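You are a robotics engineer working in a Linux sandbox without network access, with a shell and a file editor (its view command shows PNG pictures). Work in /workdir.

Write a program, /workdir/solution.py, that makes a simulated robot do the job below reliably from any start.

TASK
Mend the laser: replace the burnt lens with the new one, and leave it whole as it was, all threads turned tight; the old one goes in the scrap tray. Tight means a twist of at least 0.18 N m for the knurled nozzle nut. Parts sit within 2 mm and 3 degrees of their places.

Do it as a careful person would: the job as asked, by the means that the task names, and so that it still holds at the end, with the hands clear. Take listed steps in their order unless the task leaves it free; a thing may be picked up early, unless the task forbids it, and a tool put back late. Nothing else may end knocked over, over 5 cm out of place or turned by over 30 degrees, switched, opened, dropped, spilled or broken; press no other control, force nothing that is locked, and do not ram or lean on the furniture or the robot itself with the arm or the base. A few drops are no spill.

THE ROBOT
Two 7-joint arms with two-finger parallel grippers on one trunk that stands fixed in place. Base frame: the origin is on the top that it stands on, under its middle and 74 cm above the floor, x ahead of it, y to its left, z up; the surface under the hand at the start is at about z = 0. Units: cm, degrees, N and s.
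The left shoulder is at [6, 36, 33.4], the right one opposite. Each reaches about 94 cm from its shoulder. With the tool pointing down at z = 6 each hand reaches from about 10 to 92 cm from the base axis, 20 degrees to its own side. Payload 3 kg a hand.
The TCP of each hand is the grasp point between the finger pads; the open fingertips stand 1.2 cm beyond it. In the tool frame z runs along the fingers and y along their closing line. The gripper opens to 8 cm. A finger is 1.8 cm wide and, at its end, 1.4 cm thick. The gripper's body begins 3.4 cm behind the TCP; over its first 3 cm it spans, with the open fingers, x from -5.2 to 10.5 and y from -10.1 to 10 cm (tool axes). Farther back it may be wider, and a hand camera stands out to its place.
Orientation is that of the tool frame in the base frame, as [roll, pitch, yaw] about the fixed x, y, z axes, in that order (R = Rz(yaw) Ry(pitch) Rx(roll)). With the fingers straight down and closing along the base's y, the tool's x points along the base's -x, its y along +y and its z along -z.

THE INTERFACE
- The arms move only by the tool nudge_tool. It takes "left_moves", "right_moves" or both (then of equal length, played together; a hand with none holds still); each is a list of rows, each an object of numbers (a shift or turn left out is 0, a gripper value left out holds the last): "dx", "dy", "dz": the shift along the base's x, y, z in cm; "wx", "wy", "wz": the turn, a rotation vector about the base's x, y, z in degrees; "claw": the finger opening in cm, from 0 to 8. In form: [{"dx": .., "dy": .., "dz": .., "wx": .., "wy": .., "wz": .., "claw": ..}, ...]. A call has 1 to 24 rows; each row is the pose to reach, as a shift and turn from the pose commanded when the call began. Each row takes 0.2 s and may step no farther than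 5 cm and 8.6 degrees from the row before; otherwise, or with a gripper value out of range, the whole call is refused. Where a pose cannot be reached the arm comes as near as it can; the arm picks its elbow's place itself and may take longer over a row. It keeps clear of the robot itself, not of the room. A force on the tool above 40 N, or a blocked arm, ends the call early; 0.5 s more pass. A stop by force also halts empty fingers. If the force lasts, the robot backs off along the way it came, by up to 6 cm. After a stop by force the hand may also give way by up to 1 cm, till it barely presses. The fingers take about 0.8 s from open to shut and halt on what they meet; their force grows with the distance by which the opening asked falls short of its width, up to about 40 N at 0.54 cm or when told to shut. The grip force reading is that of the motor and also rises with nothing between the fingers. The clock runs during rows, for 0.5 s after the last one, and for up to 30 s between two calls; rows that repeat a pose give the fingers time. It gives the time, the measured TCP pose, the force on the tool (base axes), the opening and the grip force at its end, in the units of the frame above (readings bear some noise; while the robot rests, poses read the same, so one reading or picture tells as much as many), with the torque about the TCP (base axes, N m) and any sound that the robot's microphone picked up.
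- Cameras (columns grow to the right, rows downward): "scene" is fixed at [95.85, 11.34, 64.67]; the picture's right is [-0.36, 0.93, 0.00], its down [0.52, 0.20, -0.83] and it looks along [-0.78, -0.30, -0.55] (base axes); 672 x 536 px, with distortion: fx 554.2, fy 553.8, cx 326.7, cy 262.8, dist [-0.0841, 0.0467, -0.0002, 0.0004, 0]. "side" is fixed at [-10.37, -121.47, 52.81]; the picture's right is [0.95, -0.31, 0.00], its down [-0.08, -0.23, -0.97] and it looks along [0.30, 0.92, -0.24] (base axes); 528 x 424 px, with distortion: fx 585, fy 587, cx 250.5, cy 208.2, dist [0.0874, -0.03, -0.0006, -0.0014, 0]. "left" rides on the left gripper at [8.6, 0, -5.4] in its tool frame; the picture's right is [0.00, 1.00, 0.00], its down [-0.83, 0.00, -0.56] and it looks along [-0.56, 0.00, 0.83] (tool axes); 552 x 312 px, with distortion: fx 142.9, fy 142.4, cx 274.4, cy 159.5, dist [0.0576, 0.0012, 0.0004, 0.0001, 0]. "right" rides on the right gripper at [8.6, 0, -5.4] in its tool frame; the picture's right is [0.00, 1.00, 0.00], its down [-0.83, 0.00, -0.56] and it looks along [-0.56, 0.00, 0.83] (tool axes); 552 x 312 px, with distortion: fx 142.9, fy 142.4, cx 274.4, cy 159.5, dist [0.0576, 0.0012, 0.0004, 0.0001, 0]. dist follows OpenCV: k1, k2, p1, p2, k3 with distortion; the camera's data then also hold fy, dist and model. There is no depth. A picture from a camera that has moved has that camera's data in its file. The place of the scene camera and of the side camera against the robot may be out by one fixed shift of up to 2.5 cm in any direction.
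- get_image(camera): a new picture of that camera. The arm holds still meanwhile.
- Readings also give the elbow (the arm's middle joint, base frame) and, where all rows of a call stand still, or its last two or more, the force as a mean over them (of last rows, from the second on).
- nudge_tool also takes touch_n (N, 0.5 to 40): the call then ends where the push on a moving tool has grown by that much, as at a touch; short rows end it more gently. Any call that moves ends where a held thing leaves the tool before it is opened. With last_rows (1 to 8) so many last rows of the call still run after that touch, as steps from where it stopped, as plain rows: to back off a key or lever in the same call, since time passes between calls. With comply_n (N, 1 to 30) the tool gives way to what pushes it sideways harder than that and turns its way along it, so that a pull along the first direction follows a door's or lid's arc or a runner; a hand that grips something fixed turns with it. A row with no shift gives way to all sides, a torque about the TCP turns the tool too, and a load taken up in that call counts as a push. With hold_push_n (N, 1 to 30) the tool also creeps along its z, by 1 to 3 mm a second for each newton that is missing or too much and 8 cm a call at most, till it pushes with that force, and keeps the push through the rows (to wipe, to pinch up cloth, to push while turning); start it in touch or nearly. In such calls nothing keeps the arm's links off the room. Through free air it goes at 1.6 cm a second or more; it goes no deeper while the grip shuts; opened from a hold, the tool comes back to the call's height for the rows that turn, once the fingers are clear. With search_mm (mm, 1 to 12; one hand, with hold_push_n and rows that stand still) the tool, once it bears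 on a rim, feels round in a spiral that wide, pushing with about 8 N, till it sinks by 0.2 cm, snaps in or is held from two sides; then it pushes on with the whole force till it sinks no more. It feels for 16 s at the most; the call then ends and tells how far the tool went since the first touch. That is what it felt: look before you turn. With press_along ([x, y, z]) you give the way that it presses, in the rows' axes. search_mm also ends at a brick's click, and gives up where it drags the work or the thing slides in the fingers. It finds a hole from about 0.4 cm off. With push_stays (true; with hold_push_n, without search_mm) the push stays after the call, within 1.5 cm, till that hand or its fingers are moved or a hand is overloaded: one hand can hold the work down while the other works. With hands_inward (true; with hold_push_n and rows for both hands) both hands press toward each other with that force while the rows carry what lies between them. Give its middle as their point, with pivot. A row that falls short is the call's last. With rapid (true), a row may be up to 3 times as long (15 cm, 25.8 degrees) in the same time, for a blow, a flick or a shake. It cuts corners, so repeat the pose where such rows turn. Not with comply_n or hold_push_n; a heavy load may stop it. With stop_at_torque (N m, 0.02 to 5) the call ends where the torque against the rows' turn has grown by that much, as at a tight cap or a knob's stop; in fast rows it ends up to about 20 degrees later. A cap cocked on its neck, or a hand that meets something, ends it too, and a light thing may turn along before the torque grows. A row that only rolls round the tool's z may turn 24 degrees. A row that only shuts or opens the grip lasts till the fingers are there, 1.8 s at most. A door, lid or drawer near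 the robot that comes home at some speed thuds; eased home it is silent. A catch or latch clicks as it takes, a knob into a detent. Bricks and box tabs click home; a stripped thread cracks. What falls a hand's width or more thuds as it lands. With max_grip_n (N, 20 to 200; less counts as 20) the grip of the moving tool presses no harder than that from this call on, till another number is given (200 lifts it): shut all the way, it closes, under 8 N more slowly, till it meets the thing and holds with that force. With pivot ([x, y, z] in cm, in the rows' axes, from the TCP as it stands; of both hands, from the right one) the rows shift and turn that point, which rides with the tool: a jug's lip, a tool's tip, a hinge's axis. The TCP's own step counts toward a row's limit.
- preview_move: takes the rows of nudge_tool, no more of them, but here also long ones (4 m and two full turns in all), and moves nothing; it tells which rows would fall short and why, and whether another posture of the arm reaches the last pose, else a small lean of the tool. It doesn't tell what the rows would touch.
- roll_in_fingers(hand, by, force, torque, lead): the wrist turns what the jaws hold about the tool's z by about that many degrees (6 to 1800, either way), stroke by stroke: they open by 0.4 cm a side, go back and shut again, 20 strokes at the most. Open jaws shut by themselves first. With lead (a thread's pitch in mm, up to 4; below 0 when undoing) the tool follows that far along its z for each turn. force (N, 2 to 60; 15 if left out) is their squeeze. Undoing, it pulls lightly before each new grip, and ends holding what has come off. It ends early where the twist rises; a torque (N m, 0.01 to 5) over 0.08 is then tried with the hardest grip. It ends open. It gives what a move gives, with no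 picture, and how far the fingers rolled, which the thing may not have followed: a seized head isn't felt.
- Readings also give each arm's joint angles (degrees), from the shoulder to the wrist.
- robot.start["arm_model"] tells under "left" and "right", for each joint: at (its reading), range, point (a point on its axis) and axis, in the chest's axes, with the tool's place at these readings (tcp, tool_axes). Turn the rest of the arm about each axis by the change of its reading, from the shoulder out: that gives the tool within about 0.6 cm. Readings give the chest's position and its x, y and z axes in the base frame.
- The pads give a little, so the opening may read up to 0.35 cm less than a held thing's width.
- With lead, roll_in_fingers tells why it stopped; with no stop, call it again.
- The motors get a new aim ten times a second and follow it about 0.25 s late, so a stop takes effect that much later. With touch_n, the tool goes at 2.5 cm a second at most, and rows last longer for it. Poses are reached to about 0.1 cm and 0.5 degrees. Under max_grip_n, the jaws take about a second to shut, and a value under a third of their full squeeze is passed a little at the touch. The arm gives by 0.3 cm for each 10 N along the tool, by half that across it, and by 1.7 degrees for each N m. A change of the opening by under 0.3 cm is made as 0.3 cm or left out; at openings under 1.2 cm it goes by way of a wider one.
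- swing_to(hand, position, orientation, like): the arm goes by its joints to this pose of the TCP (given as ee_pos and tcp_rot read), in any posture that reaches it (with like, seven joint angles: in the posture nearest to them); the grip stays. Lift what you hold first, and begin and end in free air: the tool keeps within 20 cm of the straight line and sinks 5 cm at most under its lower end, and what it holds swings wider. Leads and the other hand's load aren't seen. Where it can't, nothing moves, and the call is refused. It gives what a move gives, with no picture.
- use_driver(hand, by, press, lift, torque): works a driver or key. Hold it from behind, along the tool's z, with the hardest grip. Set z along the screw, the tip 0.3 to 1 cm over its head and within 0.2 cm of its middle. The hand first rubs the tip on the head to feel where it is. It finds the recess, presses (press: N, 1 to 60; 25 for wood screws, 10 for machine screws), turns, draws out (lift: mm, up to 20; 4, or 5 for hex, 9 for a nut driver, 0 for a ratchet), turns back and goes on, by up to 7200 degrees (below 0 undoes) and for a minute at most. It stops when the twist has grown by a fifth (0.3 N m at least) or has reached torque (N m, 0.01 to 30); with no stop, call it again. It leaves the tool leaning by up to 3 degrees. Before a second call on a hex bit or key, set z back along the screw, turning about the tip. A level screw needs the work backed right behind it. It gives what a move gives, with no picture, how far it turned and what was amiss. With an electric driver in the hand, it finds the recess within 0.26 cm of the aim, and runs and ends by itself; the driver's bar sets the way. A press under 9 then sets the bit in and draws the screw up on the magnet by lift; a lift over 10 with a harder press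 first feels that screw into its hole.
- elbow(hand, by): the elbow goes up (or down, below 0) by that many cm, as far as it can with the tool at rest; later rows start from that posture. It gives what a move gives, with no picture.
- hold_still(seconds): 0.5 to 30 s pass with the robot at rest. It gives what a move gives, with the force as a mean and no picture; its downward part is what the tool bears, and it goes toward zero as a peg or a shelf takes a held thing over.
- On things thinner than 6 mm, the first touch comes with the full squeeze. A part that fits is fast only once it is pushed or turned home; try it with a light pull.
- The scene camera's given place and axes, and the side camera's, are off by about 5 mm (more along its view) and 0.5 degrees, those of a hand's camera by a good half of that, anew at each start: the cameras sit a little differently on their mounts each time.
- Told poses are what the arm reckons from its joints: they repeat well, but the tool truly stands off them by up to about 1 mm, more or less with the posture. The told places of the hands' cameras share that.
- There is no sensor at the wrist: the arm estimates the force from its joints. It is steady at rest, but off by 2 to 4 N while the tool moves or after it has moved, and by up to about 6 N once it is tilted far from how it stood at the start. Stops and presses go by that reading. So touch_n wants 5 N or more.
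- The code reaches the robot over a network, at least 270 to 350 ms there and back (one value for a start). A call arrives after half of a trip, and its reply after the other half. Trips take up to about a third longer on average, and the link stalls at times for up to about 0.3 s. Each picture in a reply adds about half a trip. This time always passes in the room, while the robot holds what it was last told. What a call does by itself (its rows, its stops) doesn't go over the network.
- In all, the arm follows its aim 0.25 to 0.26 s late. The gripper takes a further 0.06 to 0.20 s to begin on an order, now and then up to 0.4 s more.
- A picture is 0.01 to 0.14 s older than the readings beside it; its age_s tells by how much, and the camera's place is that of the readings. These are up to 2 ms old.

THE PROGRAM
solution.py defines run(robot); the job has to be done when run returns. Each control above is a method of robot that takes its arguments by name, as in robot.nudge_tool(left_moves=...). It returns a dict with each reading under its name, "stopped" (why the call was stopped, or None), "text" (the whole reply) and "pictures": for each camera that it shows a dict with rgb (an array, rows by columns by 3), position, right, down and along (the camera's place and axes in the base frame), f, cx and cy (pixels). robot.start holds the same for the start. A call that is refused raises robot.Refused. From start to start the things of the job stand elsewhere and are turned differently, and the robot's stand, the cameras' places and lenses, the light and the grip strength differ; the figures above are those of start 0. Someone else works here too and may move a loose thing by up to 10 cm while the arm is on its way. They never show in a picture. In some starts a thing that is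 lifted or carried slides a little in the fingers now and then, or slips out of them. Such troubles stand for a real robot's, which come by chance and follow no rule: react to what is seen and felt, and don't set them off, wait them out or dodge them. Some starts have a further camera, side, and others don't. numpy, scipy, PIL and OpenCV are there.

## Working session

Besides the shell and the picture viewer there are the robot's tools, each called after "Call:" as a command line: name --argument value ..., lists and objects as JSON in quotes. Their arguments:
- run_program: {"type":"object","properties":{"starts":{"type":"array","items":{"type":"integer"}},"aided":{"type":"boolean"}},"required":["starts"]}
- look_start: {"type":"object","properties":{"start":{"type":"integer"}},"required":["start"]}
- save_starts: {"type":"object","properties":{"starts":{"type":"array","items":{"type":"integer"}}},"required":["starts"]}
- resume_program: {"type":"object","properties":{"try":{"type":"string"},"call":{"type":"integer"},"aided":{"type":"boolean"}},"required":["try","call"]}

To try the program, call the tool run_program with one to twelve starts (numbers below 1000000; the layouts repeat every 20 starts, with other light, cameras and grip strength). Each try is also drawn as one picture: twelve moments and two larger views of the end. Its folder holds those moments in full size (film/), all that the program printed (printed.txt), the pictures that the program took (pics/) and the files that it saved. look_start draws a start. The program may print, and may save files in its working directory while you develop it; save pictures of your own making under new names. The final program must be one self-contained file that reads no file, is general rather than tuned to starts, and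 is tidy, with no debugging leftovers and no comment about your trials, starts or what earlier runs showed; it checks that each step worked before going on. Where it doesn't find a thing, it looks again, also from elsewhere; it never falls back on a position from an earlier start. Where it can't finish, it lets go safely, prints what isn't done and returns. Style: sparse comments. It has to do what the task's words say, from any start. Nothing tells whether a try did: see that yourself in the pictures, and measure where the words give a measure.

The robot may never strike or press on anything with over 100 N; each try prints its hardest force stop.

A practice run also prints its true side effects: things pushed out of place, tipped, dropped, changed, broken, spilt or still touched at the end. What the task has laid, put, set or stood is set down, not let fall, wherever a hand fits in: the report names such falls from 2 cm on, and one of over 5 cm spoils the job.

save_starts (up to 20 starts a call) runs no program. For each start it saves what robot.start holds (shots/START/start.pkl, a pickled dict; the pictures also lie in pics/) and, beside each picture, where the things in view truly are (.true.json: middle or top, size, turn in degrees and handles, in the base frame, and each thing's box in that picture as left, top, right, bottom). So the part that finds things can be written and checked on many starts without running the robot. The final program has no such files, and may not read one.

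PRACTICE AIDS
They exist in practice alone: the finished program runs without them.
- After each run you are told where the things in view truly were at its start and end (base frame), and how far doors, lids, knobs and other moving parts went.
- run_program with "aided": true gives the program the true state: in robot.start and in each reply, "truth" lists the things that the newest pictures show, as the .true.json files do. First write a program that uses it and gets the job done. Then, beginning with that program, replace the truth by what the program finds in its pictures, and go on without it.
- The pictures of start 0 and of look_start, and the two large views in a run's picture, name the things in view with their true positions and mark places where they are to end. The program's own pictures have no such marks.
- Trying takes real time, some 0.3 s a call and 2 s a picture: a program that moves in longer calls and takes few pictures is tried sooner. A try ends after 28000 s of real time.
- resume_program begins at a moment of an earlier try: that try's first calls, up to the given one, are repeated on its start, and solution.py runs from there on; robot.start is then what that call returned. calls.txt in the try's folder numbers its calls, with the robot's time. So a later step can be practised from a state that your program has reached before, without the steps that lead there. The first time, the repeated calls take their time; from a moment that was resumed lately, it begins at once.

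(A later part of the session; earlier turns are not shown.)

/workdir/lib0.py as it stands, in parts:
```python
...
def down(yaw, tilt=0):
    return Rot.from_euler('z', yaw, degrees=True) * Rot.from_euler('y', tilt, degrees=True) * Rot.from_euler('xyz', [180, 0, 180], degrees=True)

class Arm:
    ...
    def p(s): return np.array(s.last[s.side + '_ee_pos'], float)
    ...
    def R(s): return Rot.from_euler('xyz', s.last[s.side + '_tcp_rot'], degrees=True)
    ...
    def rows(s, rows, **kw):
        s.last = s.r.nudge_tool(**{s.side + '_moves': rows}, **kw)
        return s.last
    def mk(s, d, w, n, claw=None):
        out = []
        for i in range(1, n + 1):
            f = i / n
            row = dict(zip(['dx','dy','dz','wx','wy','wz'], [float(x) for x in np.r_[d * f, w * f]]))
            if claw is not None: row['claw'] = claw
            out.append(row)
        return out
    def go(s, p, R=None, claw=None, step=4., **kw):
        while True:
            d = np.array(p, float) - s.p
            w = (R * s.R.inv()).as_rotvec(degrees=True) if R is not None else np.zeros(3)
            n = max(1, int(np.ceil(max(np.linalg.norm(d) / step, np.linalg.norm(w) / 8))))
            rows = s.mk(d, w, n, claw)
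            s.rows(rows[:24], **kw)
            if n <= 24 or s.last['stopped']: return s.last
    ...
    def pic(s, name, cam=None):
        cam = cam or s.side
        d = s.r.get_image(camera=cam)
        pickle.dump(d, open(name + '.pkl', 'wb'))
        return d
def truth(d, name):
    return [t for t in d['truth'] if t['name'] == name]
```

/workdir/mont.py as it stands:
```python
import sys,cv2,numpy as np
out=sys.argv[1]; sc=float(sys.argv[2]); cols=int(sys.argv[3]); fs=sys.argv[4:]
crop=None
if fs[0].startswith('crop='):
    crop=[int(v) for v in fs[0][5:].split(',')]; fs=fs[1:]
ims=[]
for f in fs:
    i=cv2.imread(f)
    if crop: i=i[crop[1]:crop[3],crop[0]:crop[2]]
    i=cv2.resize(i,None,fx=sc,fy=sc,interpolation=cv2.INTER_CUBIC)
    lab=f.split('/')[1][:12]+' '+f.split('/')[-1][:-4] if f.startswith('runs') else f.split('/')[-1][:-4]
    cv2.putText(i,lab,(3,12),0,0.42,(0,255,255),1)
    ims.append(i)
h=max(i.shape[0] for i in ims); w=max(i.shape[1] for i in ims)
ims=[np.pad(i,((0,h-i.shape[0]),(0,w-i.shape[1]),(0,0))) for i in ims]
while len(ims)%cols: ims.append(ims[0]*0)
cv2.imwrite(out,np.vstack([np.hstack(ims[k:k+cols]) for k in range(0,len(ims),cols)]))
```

```bash
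cd /workdir; head -22 runs/007_start1/printed.txt | cut -c1-200
```

```text
hover 259.5 [ 25.97 -11.52  13.98] [179.8, 0.0, -160.0] [0.4, -1.3, -0.7] 0.07 2.48 33.7 91.3  []
[ 25.98 -11.51  13.98] [179.8, 0.0, -159.9]
[ 26.07 -11.56  13.95] [179.8, 0.0, -159.9]
[ 26.02 -11.56  13.95] [179.8, 0.0, -159.9]
[ 26.14 -11.5   13.95] [179.8, 0.0, -159.9]
[ 26.13 -11.51  13.95] [179.8, 0.0, -159.9]
[ 26.18 -11.59  13.96] [179.8, 0.0, -159.9]
[ 26.17 -11.58  13.96] [179.8, 0.0, -159.9]
[ 26.17 -11.58  13.96] [179.8, 0.0, -159.9]
[ 26.17 -11.58  13.96] [179.8, 0.0, -159.9]
[ 26.16 -11.67  13.97] [179.8, 0.0, -159.9]
[ 25.96 -11.54  14.06] [179.8, 0.0, -159.9]
[ 26.06 -11.48  13.95] [-179.7, 0.1, -159.9]
[ 25.98 -11.54  14.05] [179.8, 0.0, -160.4]
touch 276.8 [ 25.98 -11.44  12.41] [-179.7, 0.1, -159.9] [0.0, 1.1, -1.3] 0.09 2.48 33.3 92.3 stopped in row 13 (left hand): the force on the tool changed by as much as was asked; the  []
knurled nozzle nut [([26.0, -0.5, 10.6], -90.0, 0), ([26.0, -11.5, 11.2], 11.0, 0)]
turn 280.6 [ 25.98 -11.43  12.32] [-179.8, -0.1, -87.3] [-0.3, 2.8, 0.2] 0.12 2.45 33.1 -169.6  []
knurled nozzle nut [([26.0, -0.5, 10.6], -90.0, 0), ([26.0, -11.5, 11.1], 83.0, 0)]
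back 286.0 [ 25.95 -11.45  12.34] [-179.8, -0.2, -160.0] [2.3, -0.1, -1.1] -0.06 2.5 33.9 91.9  []
turn 290.1 [ 25.97 -11.47  12.24] [-179.6, -0.2, -88.1] [1.1, -2.1, 0.3] 0.01 2.5 34.1 -169.9  []
knurled nozzle nut [([26.0, -0.5, 10.6], -90.0, 0), ([26.0, -11.5, 11.0], 156.0, 0)]
back 295.3 [ 26.   -11.43  12.24] [-179.7, -0.2, -159.8] [1.4, -0.3, -0.1] -0.01 2.45 33.7 92.0  []
```

```bash
cd /workdir; cat > e7.py <<'E'
def run(robot):
    b = Arm(robot, 'right'); a = Arm(robot, 'left')
    def roll(deg):
        n = int(np.ceil(abs(deg) / 23)); a.rows([{'wz': deg * (i + 1) / n} for i in range(n)])
    b.go([36, -56, 48], down(0)); a.last = b.last
    a.go([32, 0, 40], down(0)); d0 = a.pic('s0')
    roll(-180); d = a.pic('s1')
    H = np.array(truth(d, 'gas nozzle')[0]['centre'])
    a.go([H[0], H[1], 19], down(-180)); a.pic('h0'); print(a.last['left_joint angles'], a.last['stopped'])
    roll(90); a.pic('h1')
    roll(90); a.pic('h2')
    L = np.array((truth(d, 'lens') or truth(robot.start, 'lens'))[0]['centre'])
    roll(-90)
    a.go([L[0], L[1], 19], down(-90))
    a.go([L[0], L[1], 14], down(-90), touch_n=8); d = a.pic('l0'); print(a.p, L, a.last['left_joint angles'], a.last['stopped'], truth(d, 'lens')[0]['centre'])
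E
cat lib0.py e7.py > solution.py
```

```text
(no output)
```

Call:
run_program --starts '[0,2,3,4,6,8,9,12,13,14,17,19]' --aided true

```text
start 0: the program ran to its end; ended at 22 s after 15 calls; force stops 0; side effects: none; picture: runs/008_start0/film.png
truly, at the start (base frame, cm): lens middle [15.6, -23.1, 1.0], turned -178.0 degrees; pressure ring middle [31.0, -11.0, 8.1], turned -90.0 degrees; gas nozzle middle [31.0, -11.0, 12.0], turned -90.0 degrees; knurled nozzle nut middle [31.0, -5.5, 10.6], turned -90.0 degrees; knurled nozzle nut middle [31.0, -16.5, 10.6], turned -90.0 degrees; burnt lens middle [31.0, -11.0, 6.9], turned -90.0 degrees; scrap tray top [31.0, 19.0, 0.4], turned -90.0 degrees; leaflet middle [62.3, -4.1, 13.3], turned -93.0 degrees; scrap tray middle [31.0, 19.0, 1.4], turned -90.0 degrees
truly, at the end (base frame, cm): lens middle [15.6, -23.1, 1.0], turned -178.0 degrees; pressure ring middle [31.0, -11.0, 8.1], turned -90.0 degrees; gas nozzle middle [31.0, -11.0, 12.0], turned -90.0 degrees; knurled nozzle nut middle [31.0, -5.5, 10.6], turned -90.0 degrees; knurled nozzle nut middle [31.0, -16.5, 10.6], turned -90.0 degrees; burnt lens middle [31.0, -11.0, 6.9], turned -90.0 degrees; scrap tray top [31.0, 19.0, 0.4], turned -90.0 degrees
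[51.5, 9.2, 10.5, 130.1, -2.7, 41.0, -115.8] None
[ 16.67 -22.22  16.77] [ 15.6 -23.1   1. ] [71.5, 20.0, 8.3, 117.9, -4.0, 42.4, -7.2] None [15.6, -23.1, 1.0]

start 2: the program ran to its end; ended at 23 s after 15 calls; force stops 0; side effects: none; picture: runs/008_start2/film.png
truly, at the start (base frame, cm): lens middle [29.9, -28.3, 1.0], turned -42.0 degrees; pressure ring middle [26.0, -6.0, 8.1], turned -90.0 degrees; gas nozzle middle [26.0, -6.0, 12.0], turned -90.0 degrees; knurled nozzle nut middle [26.0, -0.5, 10.6], turned -90.0 degrees; knurled nozzle nut middle [26.0, -11.5, 10.6], turned -90.0 degrees; burnt lens middle [26.0, -6.0, 6.9], turned -90.0 degrees; scrap tray top [26.0, 24.0, 0.4], turned -90.0 degrees; leaflet middle [56.7, -4.0, 13.3], turned -106.0 degrees
truly, at the end (base frame, cm): lens middle [29.9, -28.3, 1.0], turned -42.0 degrees; pressure ring middle [26.0, -6.0, 8.1], turned -90.0 degrees; gas nozzle middle [26.0, -6.0, 12.0], turned -90.0 degrees; knurled nozzle nut middle [26.0, -0.5, 10.6], turned -90.0 degrees; knurled nozzle nut middle [26.0, -11.5, 10.6], turned -90.0 degrees; burnt lens middle [26.0, -6.0, 6.9], turned -90.0 degrees; scrap tray top [26.0, 24.0, 0.4], turned -90.0 degrees; leaflet middle [56.7, -4.0, 13.3], turned -106.0 degrees
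[56.7, -0.9, 7.9, 143.4, 0.0, 37.4, -114.9] None
[ 29.91 -28.28  14.05] [ 29.9 -28.3   1. ] [63.6, 36.7, 7.0, 94.8, -5.3, 48.6, -17.3] None [29.9, -28.3, 1.0]

start 3: the program ran to its end; ended at 22 s after 15 calls; force stops 0; side effects: none; picture: runs/008_start3/film.png
truly, at the start (base frame, cm): lens middle [14.4, -8.7, 1.0], turned 91.0 degrees; pressure ring middle [26.0, -6.0, 8.1], turned -90.0 degrees; gas nozzle middle [26.0, -6.0, 12.0], turned -90.0 degrees; knurled nozzle nut middle [26.0, -0.5, 10.6], turned -90.0 degrees; knurled nozzle nut middle [26.0, -11.5, 10.6], turned -90.0 degrees; burnt lens middle [26.0, -6.0, 6.9], turned -90.0 degrees; scrap tray top [26.0, 24.0, 0.4], turned -90.0 degrees; leaflet middle [55.4, -10.3, 13.3], turned -106.0 degrees; torch middle [63.0, 38.0, 2.2], turned -70.0 degrees
truly, at the end (base frame, cm): lens middle [14.4, -8.7, 1.0], turned 91.0 degrees; pressure ring middle [26.0, -6.0, 8.1], turned -90.0 degrees; gas nozzle middle [26.0, -6.0, 12.0], turned -90.0 degrees; knurled nozzle nut middle [26.0, -0.5, 10.6], turned -90.0 degrees; knurled nozzle nut middle [26.0, -11.5, 10.6], turned -90.0 degrees; burnt lens middle [26.0, -6.0, 6.9], turned -90.0 degrees; scrap tray top [26.0, 24.0, 0.4], turned -90.0 degrees; scrap tray middle [26.0, 24.0, 1.4], turned -90.0 degrees; leaflet middle [55.4, -10.3, 13.3], turned -106.0 degrees
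[58.8, -1.0, 5.6, 143.5, 0.4, 37.3, -116.0] None
[14.38 -8.69 13.96] [14.4 -8.7  1. ] [59.2, 5.0, 19.7, 146.3, -3.5, 29.0, -7.8] None [14.4, -8.7, 1.0]

start 4: the program ran to its end; ended at 20 s after 15 calls; force stops 0; side effects: none; picture: runs/008_start4/film.png
truly, at the start (base frame, cm): lens middle [4.7, -20.3, 1.0], turned 161.0 degrees; pressure ring middle [21.0, -11.0, 8.1], turned -90.0 degrees; gas nozzle middle [21.0, -11.0, 12.0], turned -90.0 degrees; knurled nozzle nut middle [21.0, -5.5, 10.6], turned -90.0 degrees; knurled nozzle nut middle [21.0, -16.5, 10.6], turned -90.0 degrees; burnt lens middle [21.0, -11.0, 6.9], turned -90.0 degrees; scrap tray top [21.0, 19.0, 0.4], turned -90.0 degrees; leaflet middle [52.7, 0.3, 13.3], turned -102.0 degrees
truly, at the end (base frame, cm): lens middle [4.7, -20.3, 1.0], turned 161.0 degrees; pressure ring middle [21.0, -11.0, 8.1], turned -90.0 degrees; gas nozzle middle [21.0, -11.0, 12.0], turned -90.0 degrees; knurled nozzle nut middle [21.0, -5.5, 10.6], turned -90.0 degrees; knurled nozzle nut middle [21.0, -16.5, 10.6], turned -90.0 degrees; burnt lens middle [21.0, -11.0, 6.9], turned -90.0 degrees; scrap tray top [21.0, 19.0, 0.4], turned -90.0 degrees; scrap tray middle [21.0, 19.0, 1.4], turned -90.0 degrees
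[71.5, 3.3, 0.7, 137.9, -0.1, 38.9, -107.5] None
[ 10.84 -16.85  18.98] [  4.7 -20.3   1. ] [73.3, 8.8, 11.5, 130.6, -2.9, 40.7, -2.7] None [4.7, -20.3, 1.0]

start 6: the program ran to its end; ended at 24 s after 15 calls; force stops 0; side effects: none; picture: runs/008_start6/film.png
truly, at the start (base frame, cm): lens middle [14.9, -9.1, 1.0], turned 19.0 degrees; pressure ring middle [31.0, -11.0, 8.1], turned -90.0 degrees; gas nozzle middle [31.0, -11.0, 12.0], turned -90.0 degrees; knurled nozzle nut middle [31.0, -5.5, 10.6], turned -90.0 degrees; knurled nozzle nut middle [31.0, -16.5, 10.6], turned -90.0 degrees; burnt lens middle [31.0, -11.0, 6.9], turned -90.0 degrees; scrap tray top [31.0, 19.0, 0.4], turned -90.0 degrees; leaflet middle [57.0, -10.6, 13.3], turned -97.0 degrees; torch middle [68.0, 33.0, 2.2], turned -70.0 degrees
truly, at the end (base frame, cm): lens middle [14.9, -9.1, 1.0], turned 19.0 degrees; pressure ring middle [31.0, -11.0, 8.1], turned -90.0 degrees; gas nozzle middle [31.0, -11.0, 12.0], turned -90.0 degrees; knurled nozzle nut middle [31.0, -5.5, 10.6], turned -90.0 degrees; knurled nozzle nut middle [31.0, -16.5, 10.6], turned -90.0 degrees; burnt lens middle [31.0, -11.0, 6.9], turned -90.0 degrees; scrap tray top [31.0, 19.0, 0.4], turned -90.0 degrees; scrap tray middle [31.0, 19.0, 1.4], turned -90.0 degrees; leaflet middle [57.0, -10.6, 13.3], turned -97.0 degrees
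[57.9, 8.9, 4.1, 130.2, -0.5, 40.9, -117.4] None
[14.87 -9.06 14.  ] [14.9 -9.1  1. ] [74.4, 5.3, 4.3, 145.2, -0.5, 29.6, -11.0] None [14.9, -9.1, 1.0]

start 8: the program ran to its end; ended at 24 s after 15 calls; force stops 0; side effects: none; picture: runs/008_start8/film.png
truly, at the start (base frame, cm): lens middle [23.0, -11.5, 1.0], turned -13.0 degrees; pressure ring middle [31.0, 4.0, 8.1], turned -90.0 degrees; gas nozzle middle [31.0, 4.0, 12.0], turned -90.0 degrees; knurled nozzle nut middle [31.0, 9.5, 10.6], turned -90.0 degrees; knurled nozzle nut middle [31.0, -1.5, 10.6], turned -90.0 degrees; burnt lens middle [31.0, 4.0, 6.9], turned -90.0 degrees; scrap tray top [31.0, 34.0, 0.4], turned -90.0 degrees; leaflet middle [53.8, 4.0, 13.3], turned -84.0 degrees; scrap tray middle [31.0, 34.0, 1.4], turned -90.0 degrees
truly, at the end (base frame, cm): lens middle [23.0, -11.5, 1.0], turned -13.0 degrees; pressure ring middle [31.0, 4.0, 8.1], turned -90.0 degrees; gas nozzle middle [31.0, 4.0, 12.0], turned -90.0 degrees; knurled nozzle nut middle [31.0, 9.5, 10.6], turned -90.0 degrees; knurled nozzle nut middle [31.0, -1.5, 10.6], turned -90.0 degrees; burnt lens middle [31.0, 4.0, 6.9], turned -90.0 degrees; leaflet middle [53.8, 4.0, 13.3], turned -84.0 degrees
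[47.3, -10.2, 4.9, 154.3, 1.3, 35.9, -128.8] None
[ 23.06 -11.44  13.95] [ 23.  -11.5   1. ] [45.1, 12.3, 24.4, 136.6, -9.8, 32.4, -12.3] None [23.0, -11.5, 1.0]

start 9: the program ran to its end; ended at 22 s after 15 calls; force stops 0; side effects: none; picture: runs/008_start9/film.png
truly, at the start (base frame, cm): lens middle [35.2, -19.2, 1.0], turned -6.0 degrees; pressure ring middle [26.0, -6.0, 8.1], turned -90.0 degrees; gas nozzle middle [26.0, -6.0, 12.0], turned -90.0 degrees; knurled nozzle nut middle [26.0, -0.5, 10.6], turned -90.0 degrees; knurled nozzle nut middle [26.0, -11.5, 10.6], turned -90.0 degrees; burnt lens middle [26.0, -6.0, 6.9], turned -90.0 degrees; scrap tray top [26.0, 24.0, 0.4], turned -90.0 degrees; leaflet middle [53.1, 4.9, 13.3], turned -86.0 degrees; torch middle [63.0, 38.0, 2.2], turned -70.0 degrees
truly, at the end (base frame, cm): lens middle [35.2, -19.2, 1.0], turned -6.0 degrees; pressure ring middle [26.0, -6.0, 8.1], turned -90.0 degrees; gas nozzle middle [26.0, -6.0, 12.0], turned -90.0 degrees; knurled nozzle nut middle [26.0, -0.5, 10.6], turned -90.0 degrees; knurled nozzle nut middle [26.0, -11.5, 10.6], turned -90.0 degrees; burnt lens middle [26.0, -6.0, 6.9], turned -90.0 degrees; scrap tray top [26.0, 24.0, 0.4], turned -90.0 degrees; leaflet middle [53.1, 4.9, 13.3], turned -86.0 degrees
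[55.9, -0.9, 8.6, 143.3, 0.4, 37.7, -115.2] None
[ 35.18 -19.26  14.04] [ 35.2 -19.2   1. ] [56.4, 27.4, 6.1, 110.7, -3.9, 41.9, -25.5] None [35.2, -19.2, 1.0]

start 12: the program ran to its end; ended at 22 s after 15 calls; force stops 0; side effects: none; picture: runs/008_start12/film.png
truly, at the start (base frame, cm): lens middle [20.7, -4.7, 1.0], turned 71.0 degrees; pressure ring middle [31.0, -11.0, 8.1], turned -90.0 degrees; gas nozzle middle [31.0, -11.0, 12.0], turned -90.0 degrees; knurled nozzle nut middle [31.0, -5.5, 10.6], turned -90.0 degrees; knurled nozzle nut middle [31.0, -16.5, 10.6], turned -90.0 degrees; burnt lens middle [31.0, -11.0, 6.9], turned -90.0 degrees; scrap tray top [31.0, 19.0, 0.4], turned -90.0 degrees; leaflet middle [55.9, -4.2, 13.3], turned -89.0 degrees; torch middle [68.0, 33.0, 2.2], turned -70.0 degrees
truly, at the end (base frame, cm): lens middle [20.7, -4.7, 1.0], turned 71.0 degrees; pressure ring middle [31.0, -11.0, 8.1], turned -90.0 degrees; gas nozzle middle [31.0, -11.0, 12.0], turned -90.0 degrees; knurled nozzle nut middle [31.0, -5.5, 10.6], turned -90.0 degrees; knurled nozzle nut middle [31.0, -16.5, 10.6], turned -90.0 degrees; burnt lens middle [31.0, -11.0, 6.9], turned -90.0 degrees; scrap tray top [31.0, 19.0, 0.4], turned -90.0 degrees; scrap tray middle [31.0, 19.0, 1.4], turned -90.0 degrees; leaflet middle [55.9, -4.2, 13.3], turned -89.0 degrees
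[56.2, 9.0, 5.7, 130.1, -1.2, 41.1, -117.1] None
[20.68 -4.71 14.02] [20.7 -4.7  1. ] [68.8, 1.6, 1.3, 150.5, -0.1, 27.7, -19.4] None [20.7, -4.7, 1.0]

start 13: the program ran to its end; ended at 23 s after 15 calls; force stops 0; side effects: none; picture: runs/008_start13/film.png
truly, at the start (base frame, cm): lens middle [14.1, -0.5, 1.0], turned -116.0 degrees; pressure ring middle [26.0, 4.0, 8.1], turned -90.0 degrees; gas nozzle middle [26.0, 4.0, 12.0], turned -90.0 degrees; knurled nozzle nut middle [26.0, 9.5, 10.6], turned -90.0 degrees; knurled nozzle nut middle [26.0, -1.5, 10.6], turned -90.0 degrees; burnt lens middle [26.0, 4.0, 6.9], turned -90.0 degrees; scrap tray top [26.0, 34.0, 0.4], turned -90.0 degrees; leaflet middle [58.2, -5.2, 13.3], turned -101.0 degrees; torch middle [63.0, 48.0, 2.2], turned -70.0 degrees; scrap tray middle [26.0, 34.0, 1.4], turned -90.0 degrees
truly, at the end (base frame, cm): lens middle [14.1, -0.5, 1.0], turned -116.0 degrees; pressure ring middle [26.0, 4.0, 8.1], turned -90.0 degrees; gas nozzle middle [26.0, 4.0, 12.0], turned -90.0 degrees; knurled nozzle nut middle [26.0, 9.5, 10.6], turned -90.0 degrees; knurled nozzle nut middle [26.0, -1.5, 10.6], turned -90.0 degrees; burnt lens middle [26.0, 4.0, 6.9], turned -90.0 degrees; scrap tray top [26.0, 34.0, 0.4], turned -90.0 degrees; scrap tray middle [26.0, 34.0, 1.4], turned -90.0 degrees; leaflet middle [58.2, -5.2, 13.3], turned -101.0 degrees
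[49.2, -15.2, 9.3, 159.2, 4.8, 36.0, -125.0] None
[14.1  -0.41 13.97] [14.1 -0.5  1. ] [42.2, -8.2, 37.8, 160.8, 11.8, 26.4, -20.9] None [14.1, -0.5, 1.0]

start 14: the program ran to its end; ended at 22 s after 15 calls; force stops 0; side effects: none; picture: runs/008_start14/film.png
truly, at the start (base frame, cm): lens middle [27.1, -30.4, 1.0], turned 5.0 degrees; pressure ring middle [26.0, -6.0, 8.1], turned -90.0 degrees; gas nozzle middle [26.0, -6.0, 12.0], turned -90.0 degrees; knurled nozzle nut middle [26.0, -0.5, 10.6], turned -90.0 degrees; knurled nozzle nut middle [26.0, -11.5, 10.6], turned -90.0 degrees; burnt lens middle [26.0, -6.0, 6.9], turned -90.0 degrees; scrap tray top [26.0, 24.0, 0.4], turned -90.0 degrees; leaflet middle [52.9, -8.8, 13.3], turned -104.0 degrees
truly, at the end (base frame, cm): lens middle [27.1, -30.4, 1.0], turned 5.0 degrees; pressure ring middle [26.0, -6.0, 8.1], turned -90.0 degrees; gas nozzle middle [26.0, -6.0, 12.0], turned -90.0 degrees; knurled nozzle nut middle [26.0, -0.5, 10.6], turned -90.0 degrees; knurled nozzle nut middle [26.0, -11.5, 10.6], turned -90.0 degrees; burnt lens middle [26.0, -6.0, 6.9], turned -90.0 degrees; scrap tray top [26.0, 24.0, 0.4], turned -90.0 degrees; leaflet middle [52.9, -8.8, 13.3], turned -104.0 degrees
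[66.2, -1.0, -1.7, 143.3, 0.3, 37.6, -115.1] None
[ 27.1  -30.4   14.04] [ 27.1 -30.4   1. ] [63.1, 38.8, 11.1, 91.7, -9.2, 49.9, -11.9] None [27.1, -30.4, 1.0]

start 17: the program ran to its end; ended at 24 s after 15 calls; force stops 0; side effects: none; picture: runs/008_start17/film.png
truly, at the start (base frame, cm): lens middle [18.3, -18.7, 1.0], turned -42.0 degrees; pressure ring middle [26.0, -1.0, 8.1], turned -90.0 degrees; gas nozzle middle [26.0, -1.0, 12.0], turned -90.0 degrees; knurled nozzle nut middle [26.0, 4.5, 10.6], turned -90.0 degrees; knurled nozzle nut middle [26.0, -6.5, 10.6], turned -90.0 degrees; burnt lens middle [26.0, -1.0, 6.9], turned -90.0 degrees; leaflet middle [48.6, -4.3, 13.3], turned -71.0 degrees; torch middle [63.0, 43.0, 2.2], turned -70.0 degrees
truly, at the end (base frame, cm): lens middle [18.3, -18.7, 1.0], turned -42.0 degrees; pressure ring middle [26.0, -1.0, 8.1], turned -90.0 degrees; gas nozzle middle [26.0, -1.0, 12.0], turned -90.0 degrees; knurled nozzle nut middle [26.0, 4.5, 10.6], turned -90.0 degrees; knurled nozzle nut middle [26.0, -6.5, 10.6], turned -90.0 degrees; burnt lens middle [26.0, -1.0, 6.9], turned -90.0 degrees; leaflet middle [48.6, -4.3, 13.3], turned -71.0 degrees
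[53.7, -7.6, 8.2, 151.4, 1.7, 36.4, -119.0] None
[ 18.29 -18.63  14.01] [ 18.3 -18.7   1. ] [57.0, 19.7, 20.1, 125.1, -11.1, 36.9, -5.3] None [18.3, -18.7, 1.0]

start 19: the program ran to its end; ended at 23 s after 15 calls; force stops 0; side effects: none; picture: runs/008_start19/film.png
truly, at the start (base frame, cm): lens middle [38.5, -22.5, 1.0], turned 180.0 degrees; pressure ring middle [31.0, -1.0, 8.1], turned -90.0 degrees; gas nozzle middle [31.0, -1.0, 12.0], turned -90.0 degrees; knurled nozzle nut middle [31.0, 4.5, 10.6], turned -90.0 degrees; knurled nozzle nut middle [31.0, -6.5, 10.6], turned -90.0 degrees; burnt lens middle [31.0, -1.0, 6.9], turned -90.0 degrees; scrap tray top [31.0, 29.0, 0.4], turned -90.0 degrees; scrap tray middle [31.0, 29.0, 1.4], turned -90.0 degrees; leaflet middle [65.0, -2.4, 13.3], turned -93.0 degrees; torch middle [68.0, 43.0, 2.2], turned -70.0 degrees
truly, at the end (base frame, cm): lens middle [38.5, -22.5, 1.0], turned 180.0 degrees; pressure ring middle [31.0, -1.0, 8.1], turned -90.0 degrees; gas nozzle middle [31.0, -1.0, 12.0], turned -90.0 degrees; knurled nozzle nut middle [31.0, 4.5, 10.6], turned -90.0 degrees; knurled nozzle nut middle [31.0, -6.5, 10.6], turned -90.0 degrees; burnt lens middle [31.0, -1.0, 6.9], turned -90.0 degrees; scrap tray top [31.0, 29.0, 0.4], turned -90.0 degrees; leaflet middle [65.0, -2.4, 13.3], turned -93.0 degrees
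[47.5, -3.6, 8.5, 146.6, 0.8, 37.2, -123.9] None
[ 38.54 -22.48  13.99] [ 38.5 -22.5   1. ] [50.4, 34.6, 11.9, 99.2, -9.6, 47.0, -23.2] None [38.5, -22.5, 1.0]
```

```bash
cd /workdir; ls runs
```

```text
002_start0
003_start1
004_start1
005_start1
006_start1
007_start1
008_start0
008_start12
008_start13
008_start14
008_start17
008_start19
008_start2
008_start3
008_start4
008_start6
008_start8
008_start9
```

```bash
cd /workdir; cat > e8.py <<'E'
def run(robot):
    b = Arm(robot, 'right'); a = Arm(robot, 'left')
    L = np.array(truth(robot.start, 'lens')[0]['centre'])
    b.go([36, -56, 48], down(0)); a.last = b.last
    a.go([24, -6, 28], down(-90))
    def prev(p, R):
        w = (R * a.R.inv()).as_rotvec(degrees=True)
        rows = a.mk(np.r_[p[:2], 16] - a.p, w, 1) + a.mk(p - a.p, w, 1)
        t = robot.preview_move(left_moves=rows)['text']
        return t
    first = True
    for az in (-34, -65, -95):
        if az != -34:
            b.last = a.last
            b.go([6 + 52 * np.cos(np.radians(az)), -36 + 52 * np.sin(np.radians(az)), 45], down(az)); a.last = b.last
        print('az', az, b.last['right_joint angles'])
        for yaw in (-60, -90, -130):
            out = []
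            for tilt in (0, -10, -20):
                t = prev(np.r_[L[:2], 1.6], down(yaw, tilt))
                if first: print(t); first = False
                import re
                out.append('ok' if 'fall short' not in t else re.findall(r"row (\d): the arm would ([^;]*); short by ([\d.]+)", t)[:1] + ['alt' if 'another posture of the arm reaches' in t else ''])
            print(yaw, out)
    print(t)
E
cat lib0.py e8.py > solution.py; python3 mont.py v/m.png 1.4 2 runs/008_start4/pics/00[1-9]*left.png runs/008_start17/pics/00[1-9]*left.png; ls runs/008_start4/pics
```

```text
000_left.json
000_left.png
000_right.json
000_right.png
000_scene.json
000_scene.png
000_side.json
000_side.png
003_left.json
003_left.png
006_left.json
006_left.png
008_left.json
008_left.png
010_left.json
010_left.png
013_left.json
013_left.png
018_left.json
018_left.png
```

Call:
run_program --starts '[4,15]' --aided true

```text
start 4: the program ran to its end; ended at 20 s after 31 calls; force stops 0; side effects: none; picture: runs/009_start4/film.png
truly, at the start (base frame, cm): lens middle [4.7, -20.3, 1.0], turned 161.0 degrees; pressure ring middle [21.0, -11.0, 8.1], turned -90.0 degrees; gas nozzle middle [21.0, -11.0, 12.0], turned -90.0 degrees; knurled nozzle nut middle [21.0, -5.5, 10.6], turned -90.0 degrees; knurled nozzle nut middle [21.0, -16.5, 10.6], turned -90.0 degrees; burnt lens middle [21.0, -11.0, 6.9], turned -90.0 degrees; scrap tray top [21.0, 19.0, 0.4], turned -90.0 degrees; leaflet middle [52.7, 0.3, 13.3], turned -102.0 degrees
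truly, at the end (base frame, cm): lens middle [4.7, -20.3, 1.0], turned 161.0 degrees; pressure ring middle [21.0, -11.0, 8.1], turned -90.0 degrees; gas nozzle middle [21.0, -11.0, 12.0], turned -90.0 degrees; knurled nozzle nut middle [21.0, -5.5, 10.6], turned -90.0 degrees; knurled nozzle nut middle [21.0, -16.5, 10.6], turned -90.0 degrees; burnt lens middle [21.0, -11.0, 6.9], turned -90.0 degrees; scrap tray top [21.0, 19.0, 0.4], turned -90.0 degrees; leaflet middle [52.7, 0.3, 13.3], turned -102.0 degrees; scrap tray middle [21.0, 19.0, 1.4], turned -90.0 degrees
az -34 [-17.0, -36.7, -12.1, 130.6, -7.3, 85.5, -26.2]
left hand would fall short: row 1, 2 (row 1: the arm would meet the other arm; short by 7.0 cm and 8.0 degrees; no clear posture reaches the last pose from here; it does with the tool turned by [-7.0, 13.0, 0.0] degrees about the base axes)
-60 [[('1', 'meet the other arm', '7.0'), ''], [('1', 'meet the other arm', '2.8'), 'alt'], 'ok']
-90 [[('1', 'meet the other arm', '7.0'), 'alt'], [('1', 'meet the other arm', '2.4'), 'alt'], 'ok']
-130 [[('1', 'meet the other arm', '7.1'), ''], [('1', 'meet the other arm', '3.9'), ''], 'ok']
az -65 [-34.7, -8.6, -28.3, 109.8, -3.8, 78.1, 3.4]
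-60 [[('1', 'meet the other arm', '4.5'), ''], 'ok', 'ok']
-90 [[('1', 'meet the other arm', '4.5'), 'alt'], 'ok', 'ok']
-130 [[('1', 'meet the other arm', '6.2'), ''], [('1', 'meet the other arm', '3.2'), ''], 'ok']
az -95 [-48.4, -11.4, -42.5, 110.5, -8.1, 77.8, 5.9]
-60 [[('2', "meet the robot's body", '6.1'), ''], 'ok', 'ok']
-90 ['ok', 'ok', 'ok']
-130 [[('1', 'meet the other arm', '5.0'), ''], [('2', "meet the robot's body", '9.7'), ''], 'ok']
every row is in reach

start 15: the program ran to its end; ended at 21 s after 31 calls; force stops 0; side effects: none; picture: runs/009_start15/film.png
truly, at the start (base frame, cm): lens middle [15.8, -24.2, 1.0], turned 79.0 degrees; pressure ring middle [31.0, -6.0, 8.1], turned -90.0 degrees; gas nozzle middle [31.0, -6.0, 12.0], turned -90.0 degrees; knurled nozzle nut middle [31.0, -0.5, 10.6], turned -90.0 degrees; knurled nozzle nut middle [31.0, -11.5, 10.6], turned -90.0 degrees; burnt lens middle [31.0, -6.0, 6.9], turned -90.0 degrees; scrap tray top [31.0, 24.0, 0.4], turned -90.0 degrees; leaflet middle [55.0, -4.5, 13.3], turned -85.0 degrees
truly, at the end (base frame, cm): lens middle [15.8, -24.2, 1.0], turned 79.0 degrees; pressure ring middle [31.0, -6.0, 8.1], turned -90.0 degrees; gas nozzle middle [31.0, -6.0, 12.0], turned -90.0 degrees; knurled nozzle nut middle [31.0, -0.5, 10.6], turned -90.0 degrees; knurled nozzle nut middle [31.0, -11.5, 10.6], turned -90.0 degrees; burnt lens middle [31.0, -6.0, 6.9], turned -90.0 degrees; scrap tray top [31.0, 24.0, 0.4], turned -90.0 degrees; leaflet middle [55.0, -4.5, 13.3], turned -85.0 degrees; scrap tray middle [31.0, 24.0, 1.4], turned -90.0 degrees
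az -34 [-11.5, -37.4, -15.9, 130.5, -9.6, 85.9, -23.5]
left hand would fall short: row 1, 2 (row 1: the arm would meet the other arm; short by 7.6 cm and 10.0 degrees; no clear posture reaches the last pose from here)
-60 [[('1', 'meet the other arm', '7.6'), ''], [('1', 'meet the other arm', '5.8'), ''], [('1', 'meet the other arm', '0.7'), '']]
-90 [[('1', 'meet the other arm', '2.6'), ''], 'ok', 'ok']
-130 [[('1', 'meet the other arm', '2.6'), ''], 'ok', 'ok']
az -65 [-29.2, -9.0, -33.3, 109.6, -5.0, 78.3, 3.9]
-60 [[('1', 'meet the other arm', '6.8'), ''], [('1', 'meet the other arm', '4.1'), ''], [('1', 'meet the other arm', '1.9'), '']]
-90 [[('1', 'meet the other arm', '5.2'), ''], [('1', 'meet the other arm', '2.6'), 'alt'], 'ok']
-130 [[('1', 'meet the other arm', '5.2'), ''], [('1', 'meet the other arm', '1.6'), 'alt'], 'ok']
az -95 [-43.3, -11.9, -47.1, 110.0, -9.1, 78.2, 7.0]
-60 [[('1', 'meet the other arm', '5.4'), ''], [('1', 'meet the other arm', '3.8'), ''], [('1', 'meet the other arm', '1.0'), '']]
-90 [[('1', 'meet the other arm', '5.4'), ''], [('1', 'meet the other arm', '2.8'), 'alt'], 'ok']
-130 [[('1', 'meet the other arm', '5.4'), ''], [('1', 'meet the other arm', '2.0'), 'alt'], 'ok']
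every row is in reach
```

View /workdir/v/m.png

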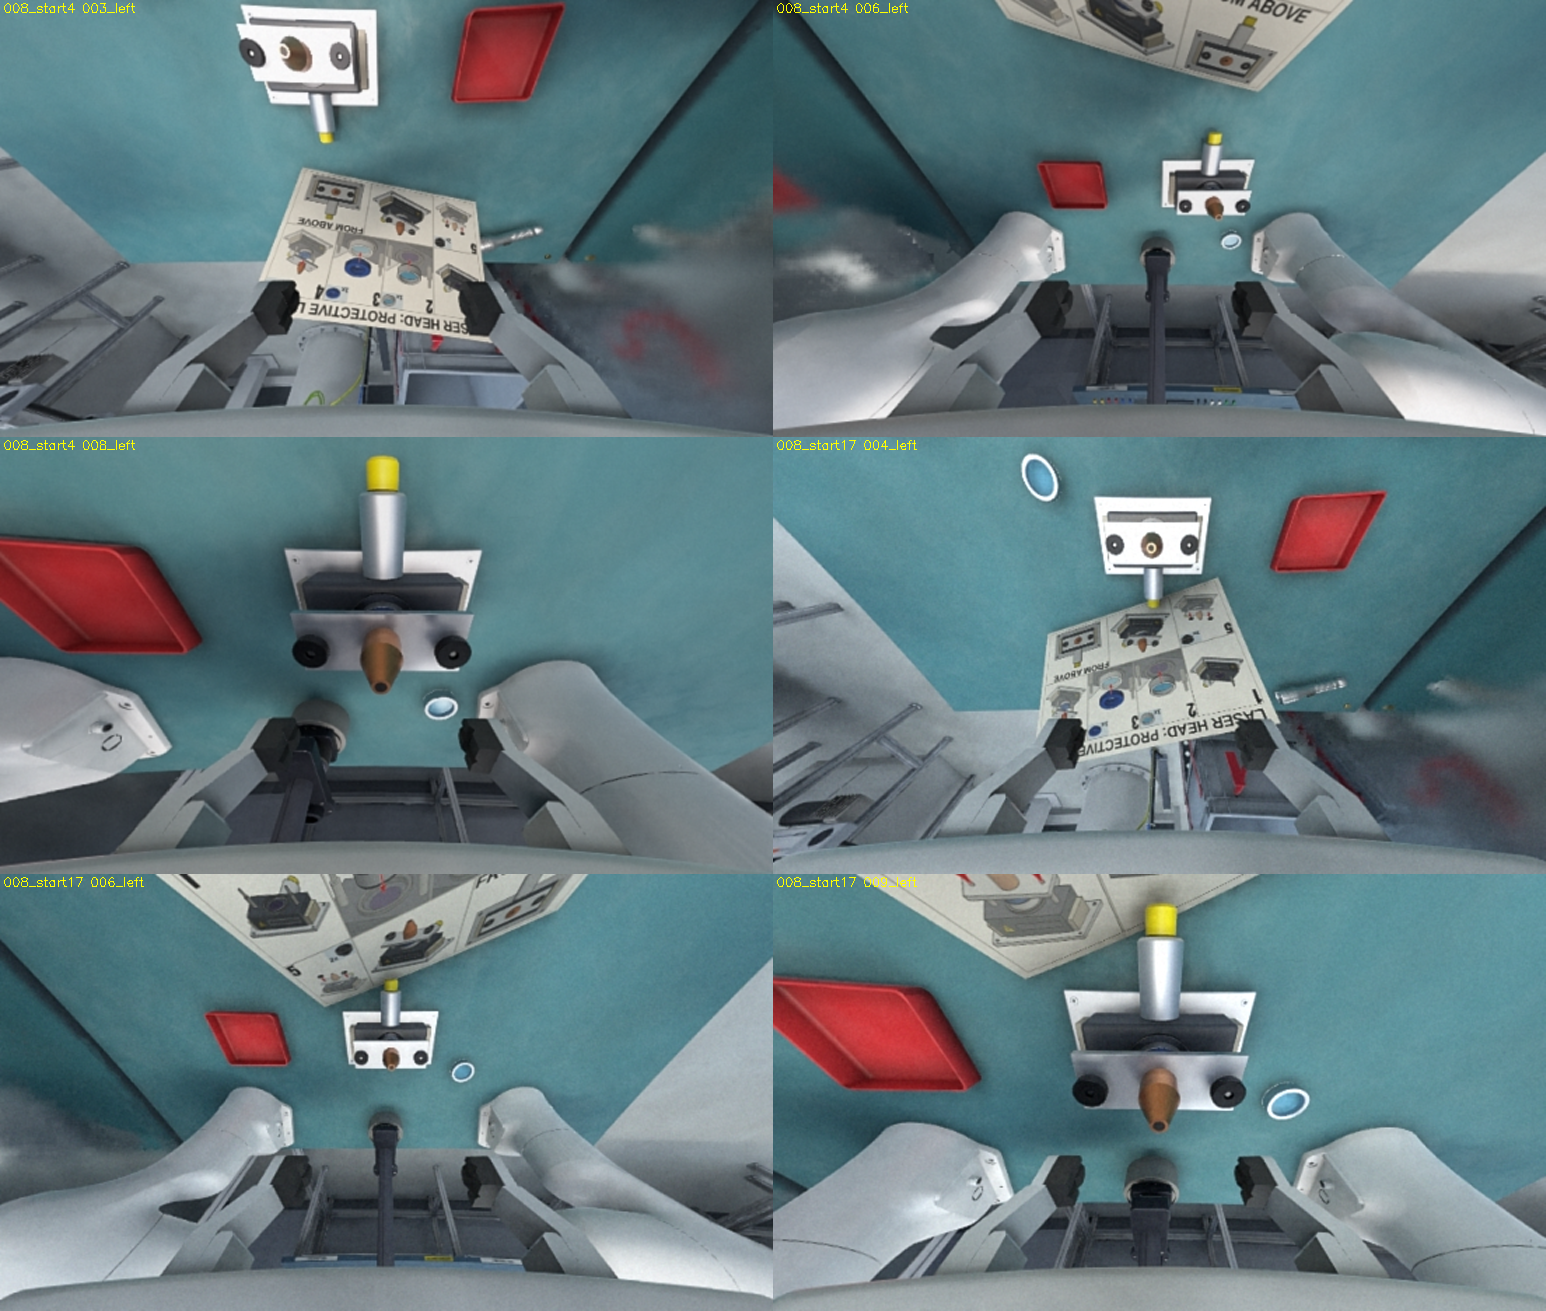

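```bash
cd /workdir; cat > vis0.py <<'E'
import numpy as np, cv2, pickle, glob
def load(run, name, cam='left'):
    d = pickle.load(open(f'runs/{run}/{name}.pkl', 'rb'))
    return d['pictures'][cam], d.get('truth')
def proj(p, X, dt=(0,0,0)):
    A = np.array([p['right'], p['down'], p['along']])
    c = (np.asarray(X, float) - p['position']) @ A.T - dt
    x, y = c[..., 0] / c[..., 2], c[..., 1] / c[..., 2]
    k1, k2, p1, p2, k3 = p['dist']; r2 = x*x + y*y
    g = 1 + r2 * (k1 + r2 * (k2 + r2 * k3))
    return np.stack([p['f'] * (x*g + 2*p1*x*y + p2*(r2 + 2*x*x)) + p['cx'], p['fy'] * (y*g + p1*(r2 + 2*y*y) + 2*p2*x*y) + p['cy']], -1)
def plane(p, c, z, hx, hy, res):
    xs = np.arange(-hx, hx, res); ys = np.arange(-hy, hy, res)
    X = np.stack(np.broadcast_arrays(c[0] + xs[:, None], c[1] + ys[None], z), -1)
    uv = proj(p, X).astype(np.float32)
    im = cv2.remap(p['rgb'], uv[..., 0], uv[..., 1], cv2.INTER_CUBIC)[:, :, ::-1].copy()
    for k in range(-int(hx), int(hx) + 1):
        for j in range(-int(hy), int(hy) + 1):
            cv2.circle(im, (int(round((j + hy) / res)), int(round((k + hx) / res))), 2 if j == 0 or k == 0 else 1, (0, 0, 255) if (j%5 or k%5) else (0,255,0), -1)
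    return im
E
python3 - <<'E'
from vis0 import *
H=(26,-6)
a=plane(load('006_start1','b3')[0],H,0.8,8,11,0.03)
b=plane(load('006_start1','b3')[0],H,6.0,8,11,0.03)
c=plane(load('008_start9','h0')[0],H,3.2,8,11,0.03)
c=plane(load('008_start9','h0')[0],(30,-6),3.2,8,11,0.03)
d=plane(load('006_start1','p0')[0],H,9.8,8,11,0.03)
cv2.imwrite('v/m.png',np.vstack([np.hstack([a,b]),np.hstack([c,d])]))
E
```

```text
(no output)
```

View /workdir/v/m.png

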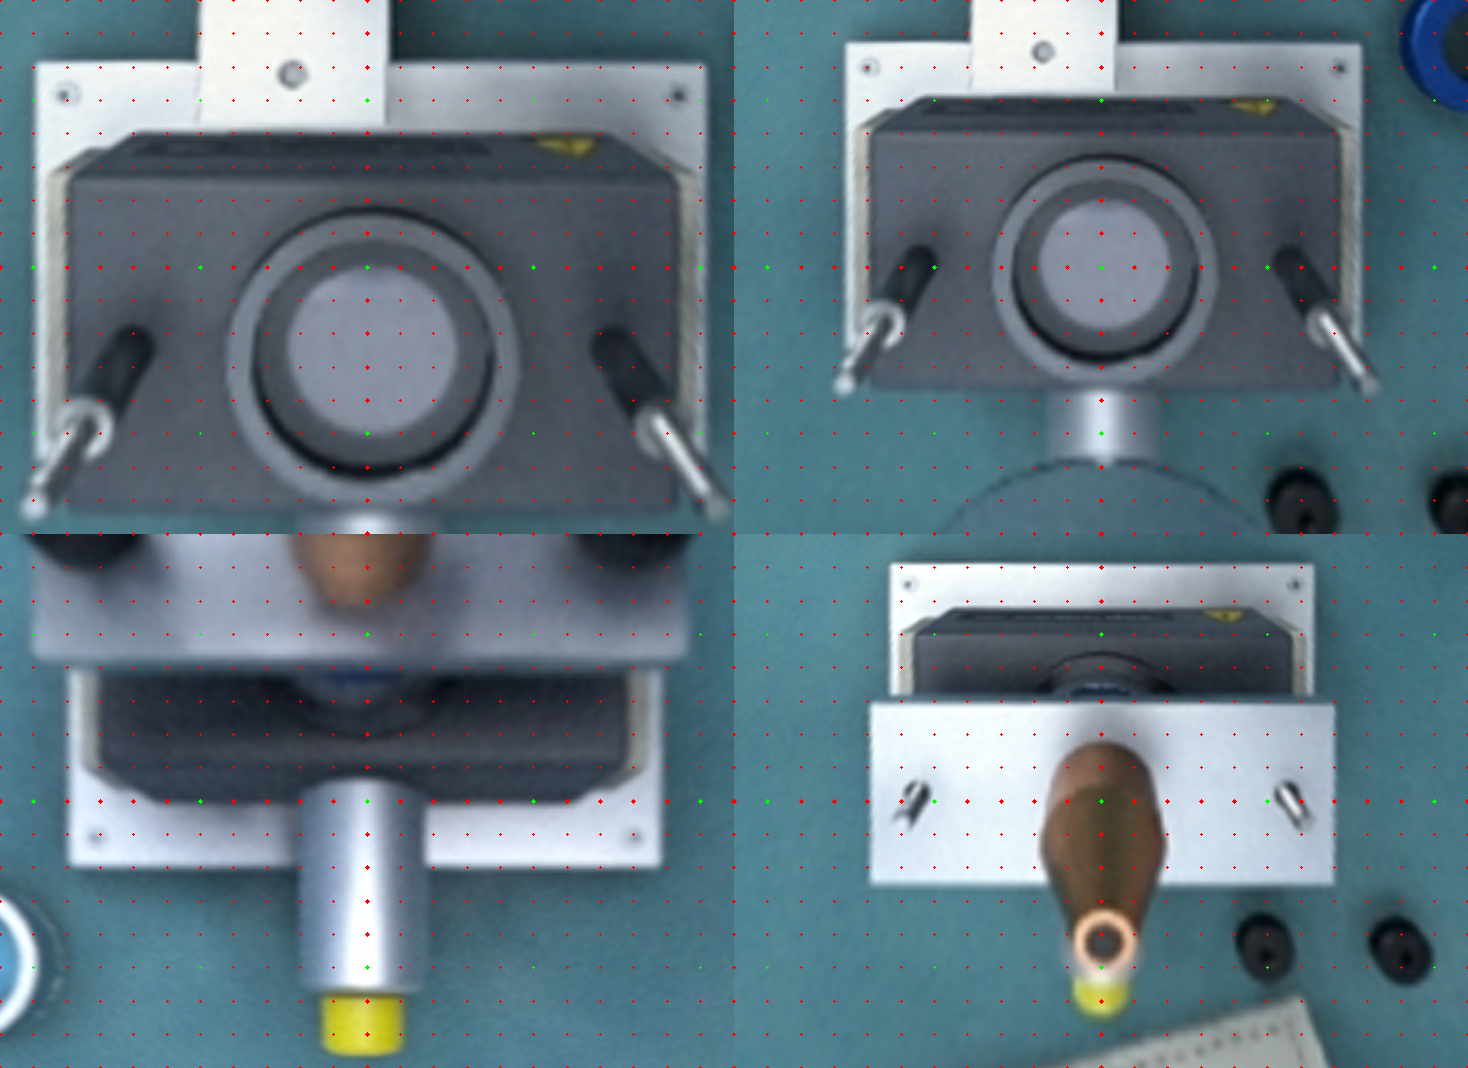

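```bash
cd /workdir; python3 - <<'E'
from vis0 import *
np.set_printoptions(precision=2,suppress=True,linewidth=200)
def circ(c,r,z,n=16):
    t=np.linspace(0,2*np.pi,n,endpoint=False); return np.c_[c[0]+r*np.cos(t),c[1]+r*np.sin(t),np.full(n,z)]
def feat(rgb):
    f=np.log(cv2.GaussianBlur(rgb.astype(np.float32),(0,0),0.7)+6)
    return np.dstack([f[...,0]-f[...,1],f[...,2]-f[...,1],f[...,1]])
S={}
for s in [0,2,3,4,6,8,9,12,13,14,17,19]:
    tr=pickle.load(open(f'runs/008_start{s}/s1.pkl','rb'))['truth']+pickle.load(open(f'runs/008_start{s}/l0.pkl','rb'))['truth']
    g=lambda n:np.array([t for t in tr if t['name']==n and 'centre' in t][0]['centre'])
    H=g('gas nozzle'); L=g('lens'); T=H+[0,30,0]
    for nm in ['s0','s1','h0','h1','h2','l0']:
        p=load(f'008_start{s}',nm)[0]; F=feat(p['rgb'])
        m=(F[...,0]<-0.3); m[200:]=0
        t=np.median(F[m],0); S.setdefault('table_abs',[]).append(t)
        def add(k,X):
            uv=proj(p,X); A=np.array(p['along']); ok=(uv[:,0]>1)&(uv[:,0]<550)&(uv[:,1]>1)&(uv[:,1]<200)&((X-p['position'])@A>1)
            if ok.all(): S.setdefault(k,[]).append(np.median(F[uv[:,1].round().astype(int),uv[:,0].round().astype(int)],0)-t)
        add('rim',circ(L,2.35,1.9)); add('glass',circ(L,0.8,1.0)); add('around',circ(L,4,0)); add('tray',circ(T,2,.4))
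        if nm!='l0':
            add('nut',circ(H+[0,5.5,0],0.85,11.4));add('nut',circ(H-[0,5.5,0],0.85,11.4)); add('plate',circ(H+[0,3,0],0.6,9.8)); add('cone',circ(H,0.8,12.5)); add('yellow',circ(H+[10.7,0,0],0.3,3.8))
        X=np.c_[np.random.rand(300)*6+H[0]-3,np.random.rand(300)*8+H[1]+13,np.zeros(300)]
        for x in X[:20]: add('table',x[None])
for k,v in S.items():
    v=np.array(v); print(k,len(v),*[np.percentile(v[:,i],[0,5,50,95,100]) for i in range(3)])
E
```

```text
table_abs 72 [-0.5  -0.48 -0.43 -0.36 -0.35] [0.04 0.05 0.1  0.17 0.18] [4.5  4.66 4.82 4.93 5.  ]
glass 63 [-0.1  -0.09 -0.04  0.26  0.43] [-0.11 -0.01  0.1   0.14  0.16] [-0.12 -0.1   0.21  0.55  0.82]
tray 48 [1.46 1.48 1.59 1.63 1.64] [-0.02 -0.01  0.    0.03  0.04] [-1.11 -0.96 -0.76 -0.64 -0.63]
nut 120 [0.14 0.26 0.34 0.41 0.42] [-0.08 -0.04  0.02  0.08  0.14] [-1.96 -1.73 -0.77 -0.26 -0.01]
plate 60 [0.35 0.37 0.38 0.44 0.45] [-0.13 -0.11 -0.03  0.02  0.03] [-0.26 -0.1   0.48  0.78  0.81]
cone 60 [0.51 0.52 0.64 0.74 0.78] [-0.45 -0.43 -0.36 -0.22 -0.14] [-0.71 -0.66 -0.52 -0.24  0.11]
yellow 60 [0.36 0.41 0.45 0.61 0.63] [-1.37 -1.33 -0.96 -0.24 -0.06] [-0.47 -0.21  0.42  0.56  0.61]
table 1000 [-0.09 -0.04  0.01  0.06  0.1 ] [-0.03 -0.02 -0.    0.03  0.05] [-0.47 -0.3  -0.06  0.04  0.19]
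rim 56 [0.11 0.15 0.29 0.37 0.4 ] [-0.14 -0.08 -0.01  0.01  0.03] [-0.19  0.05  0.39  0.62  0.71]
around 57 [-0.01  0.    0.03  0.19  0.37] [-0.06 -0.02 -0.    0.01  0.03] [-0.39 -0.29 -0.02  0.1   0.23]
```

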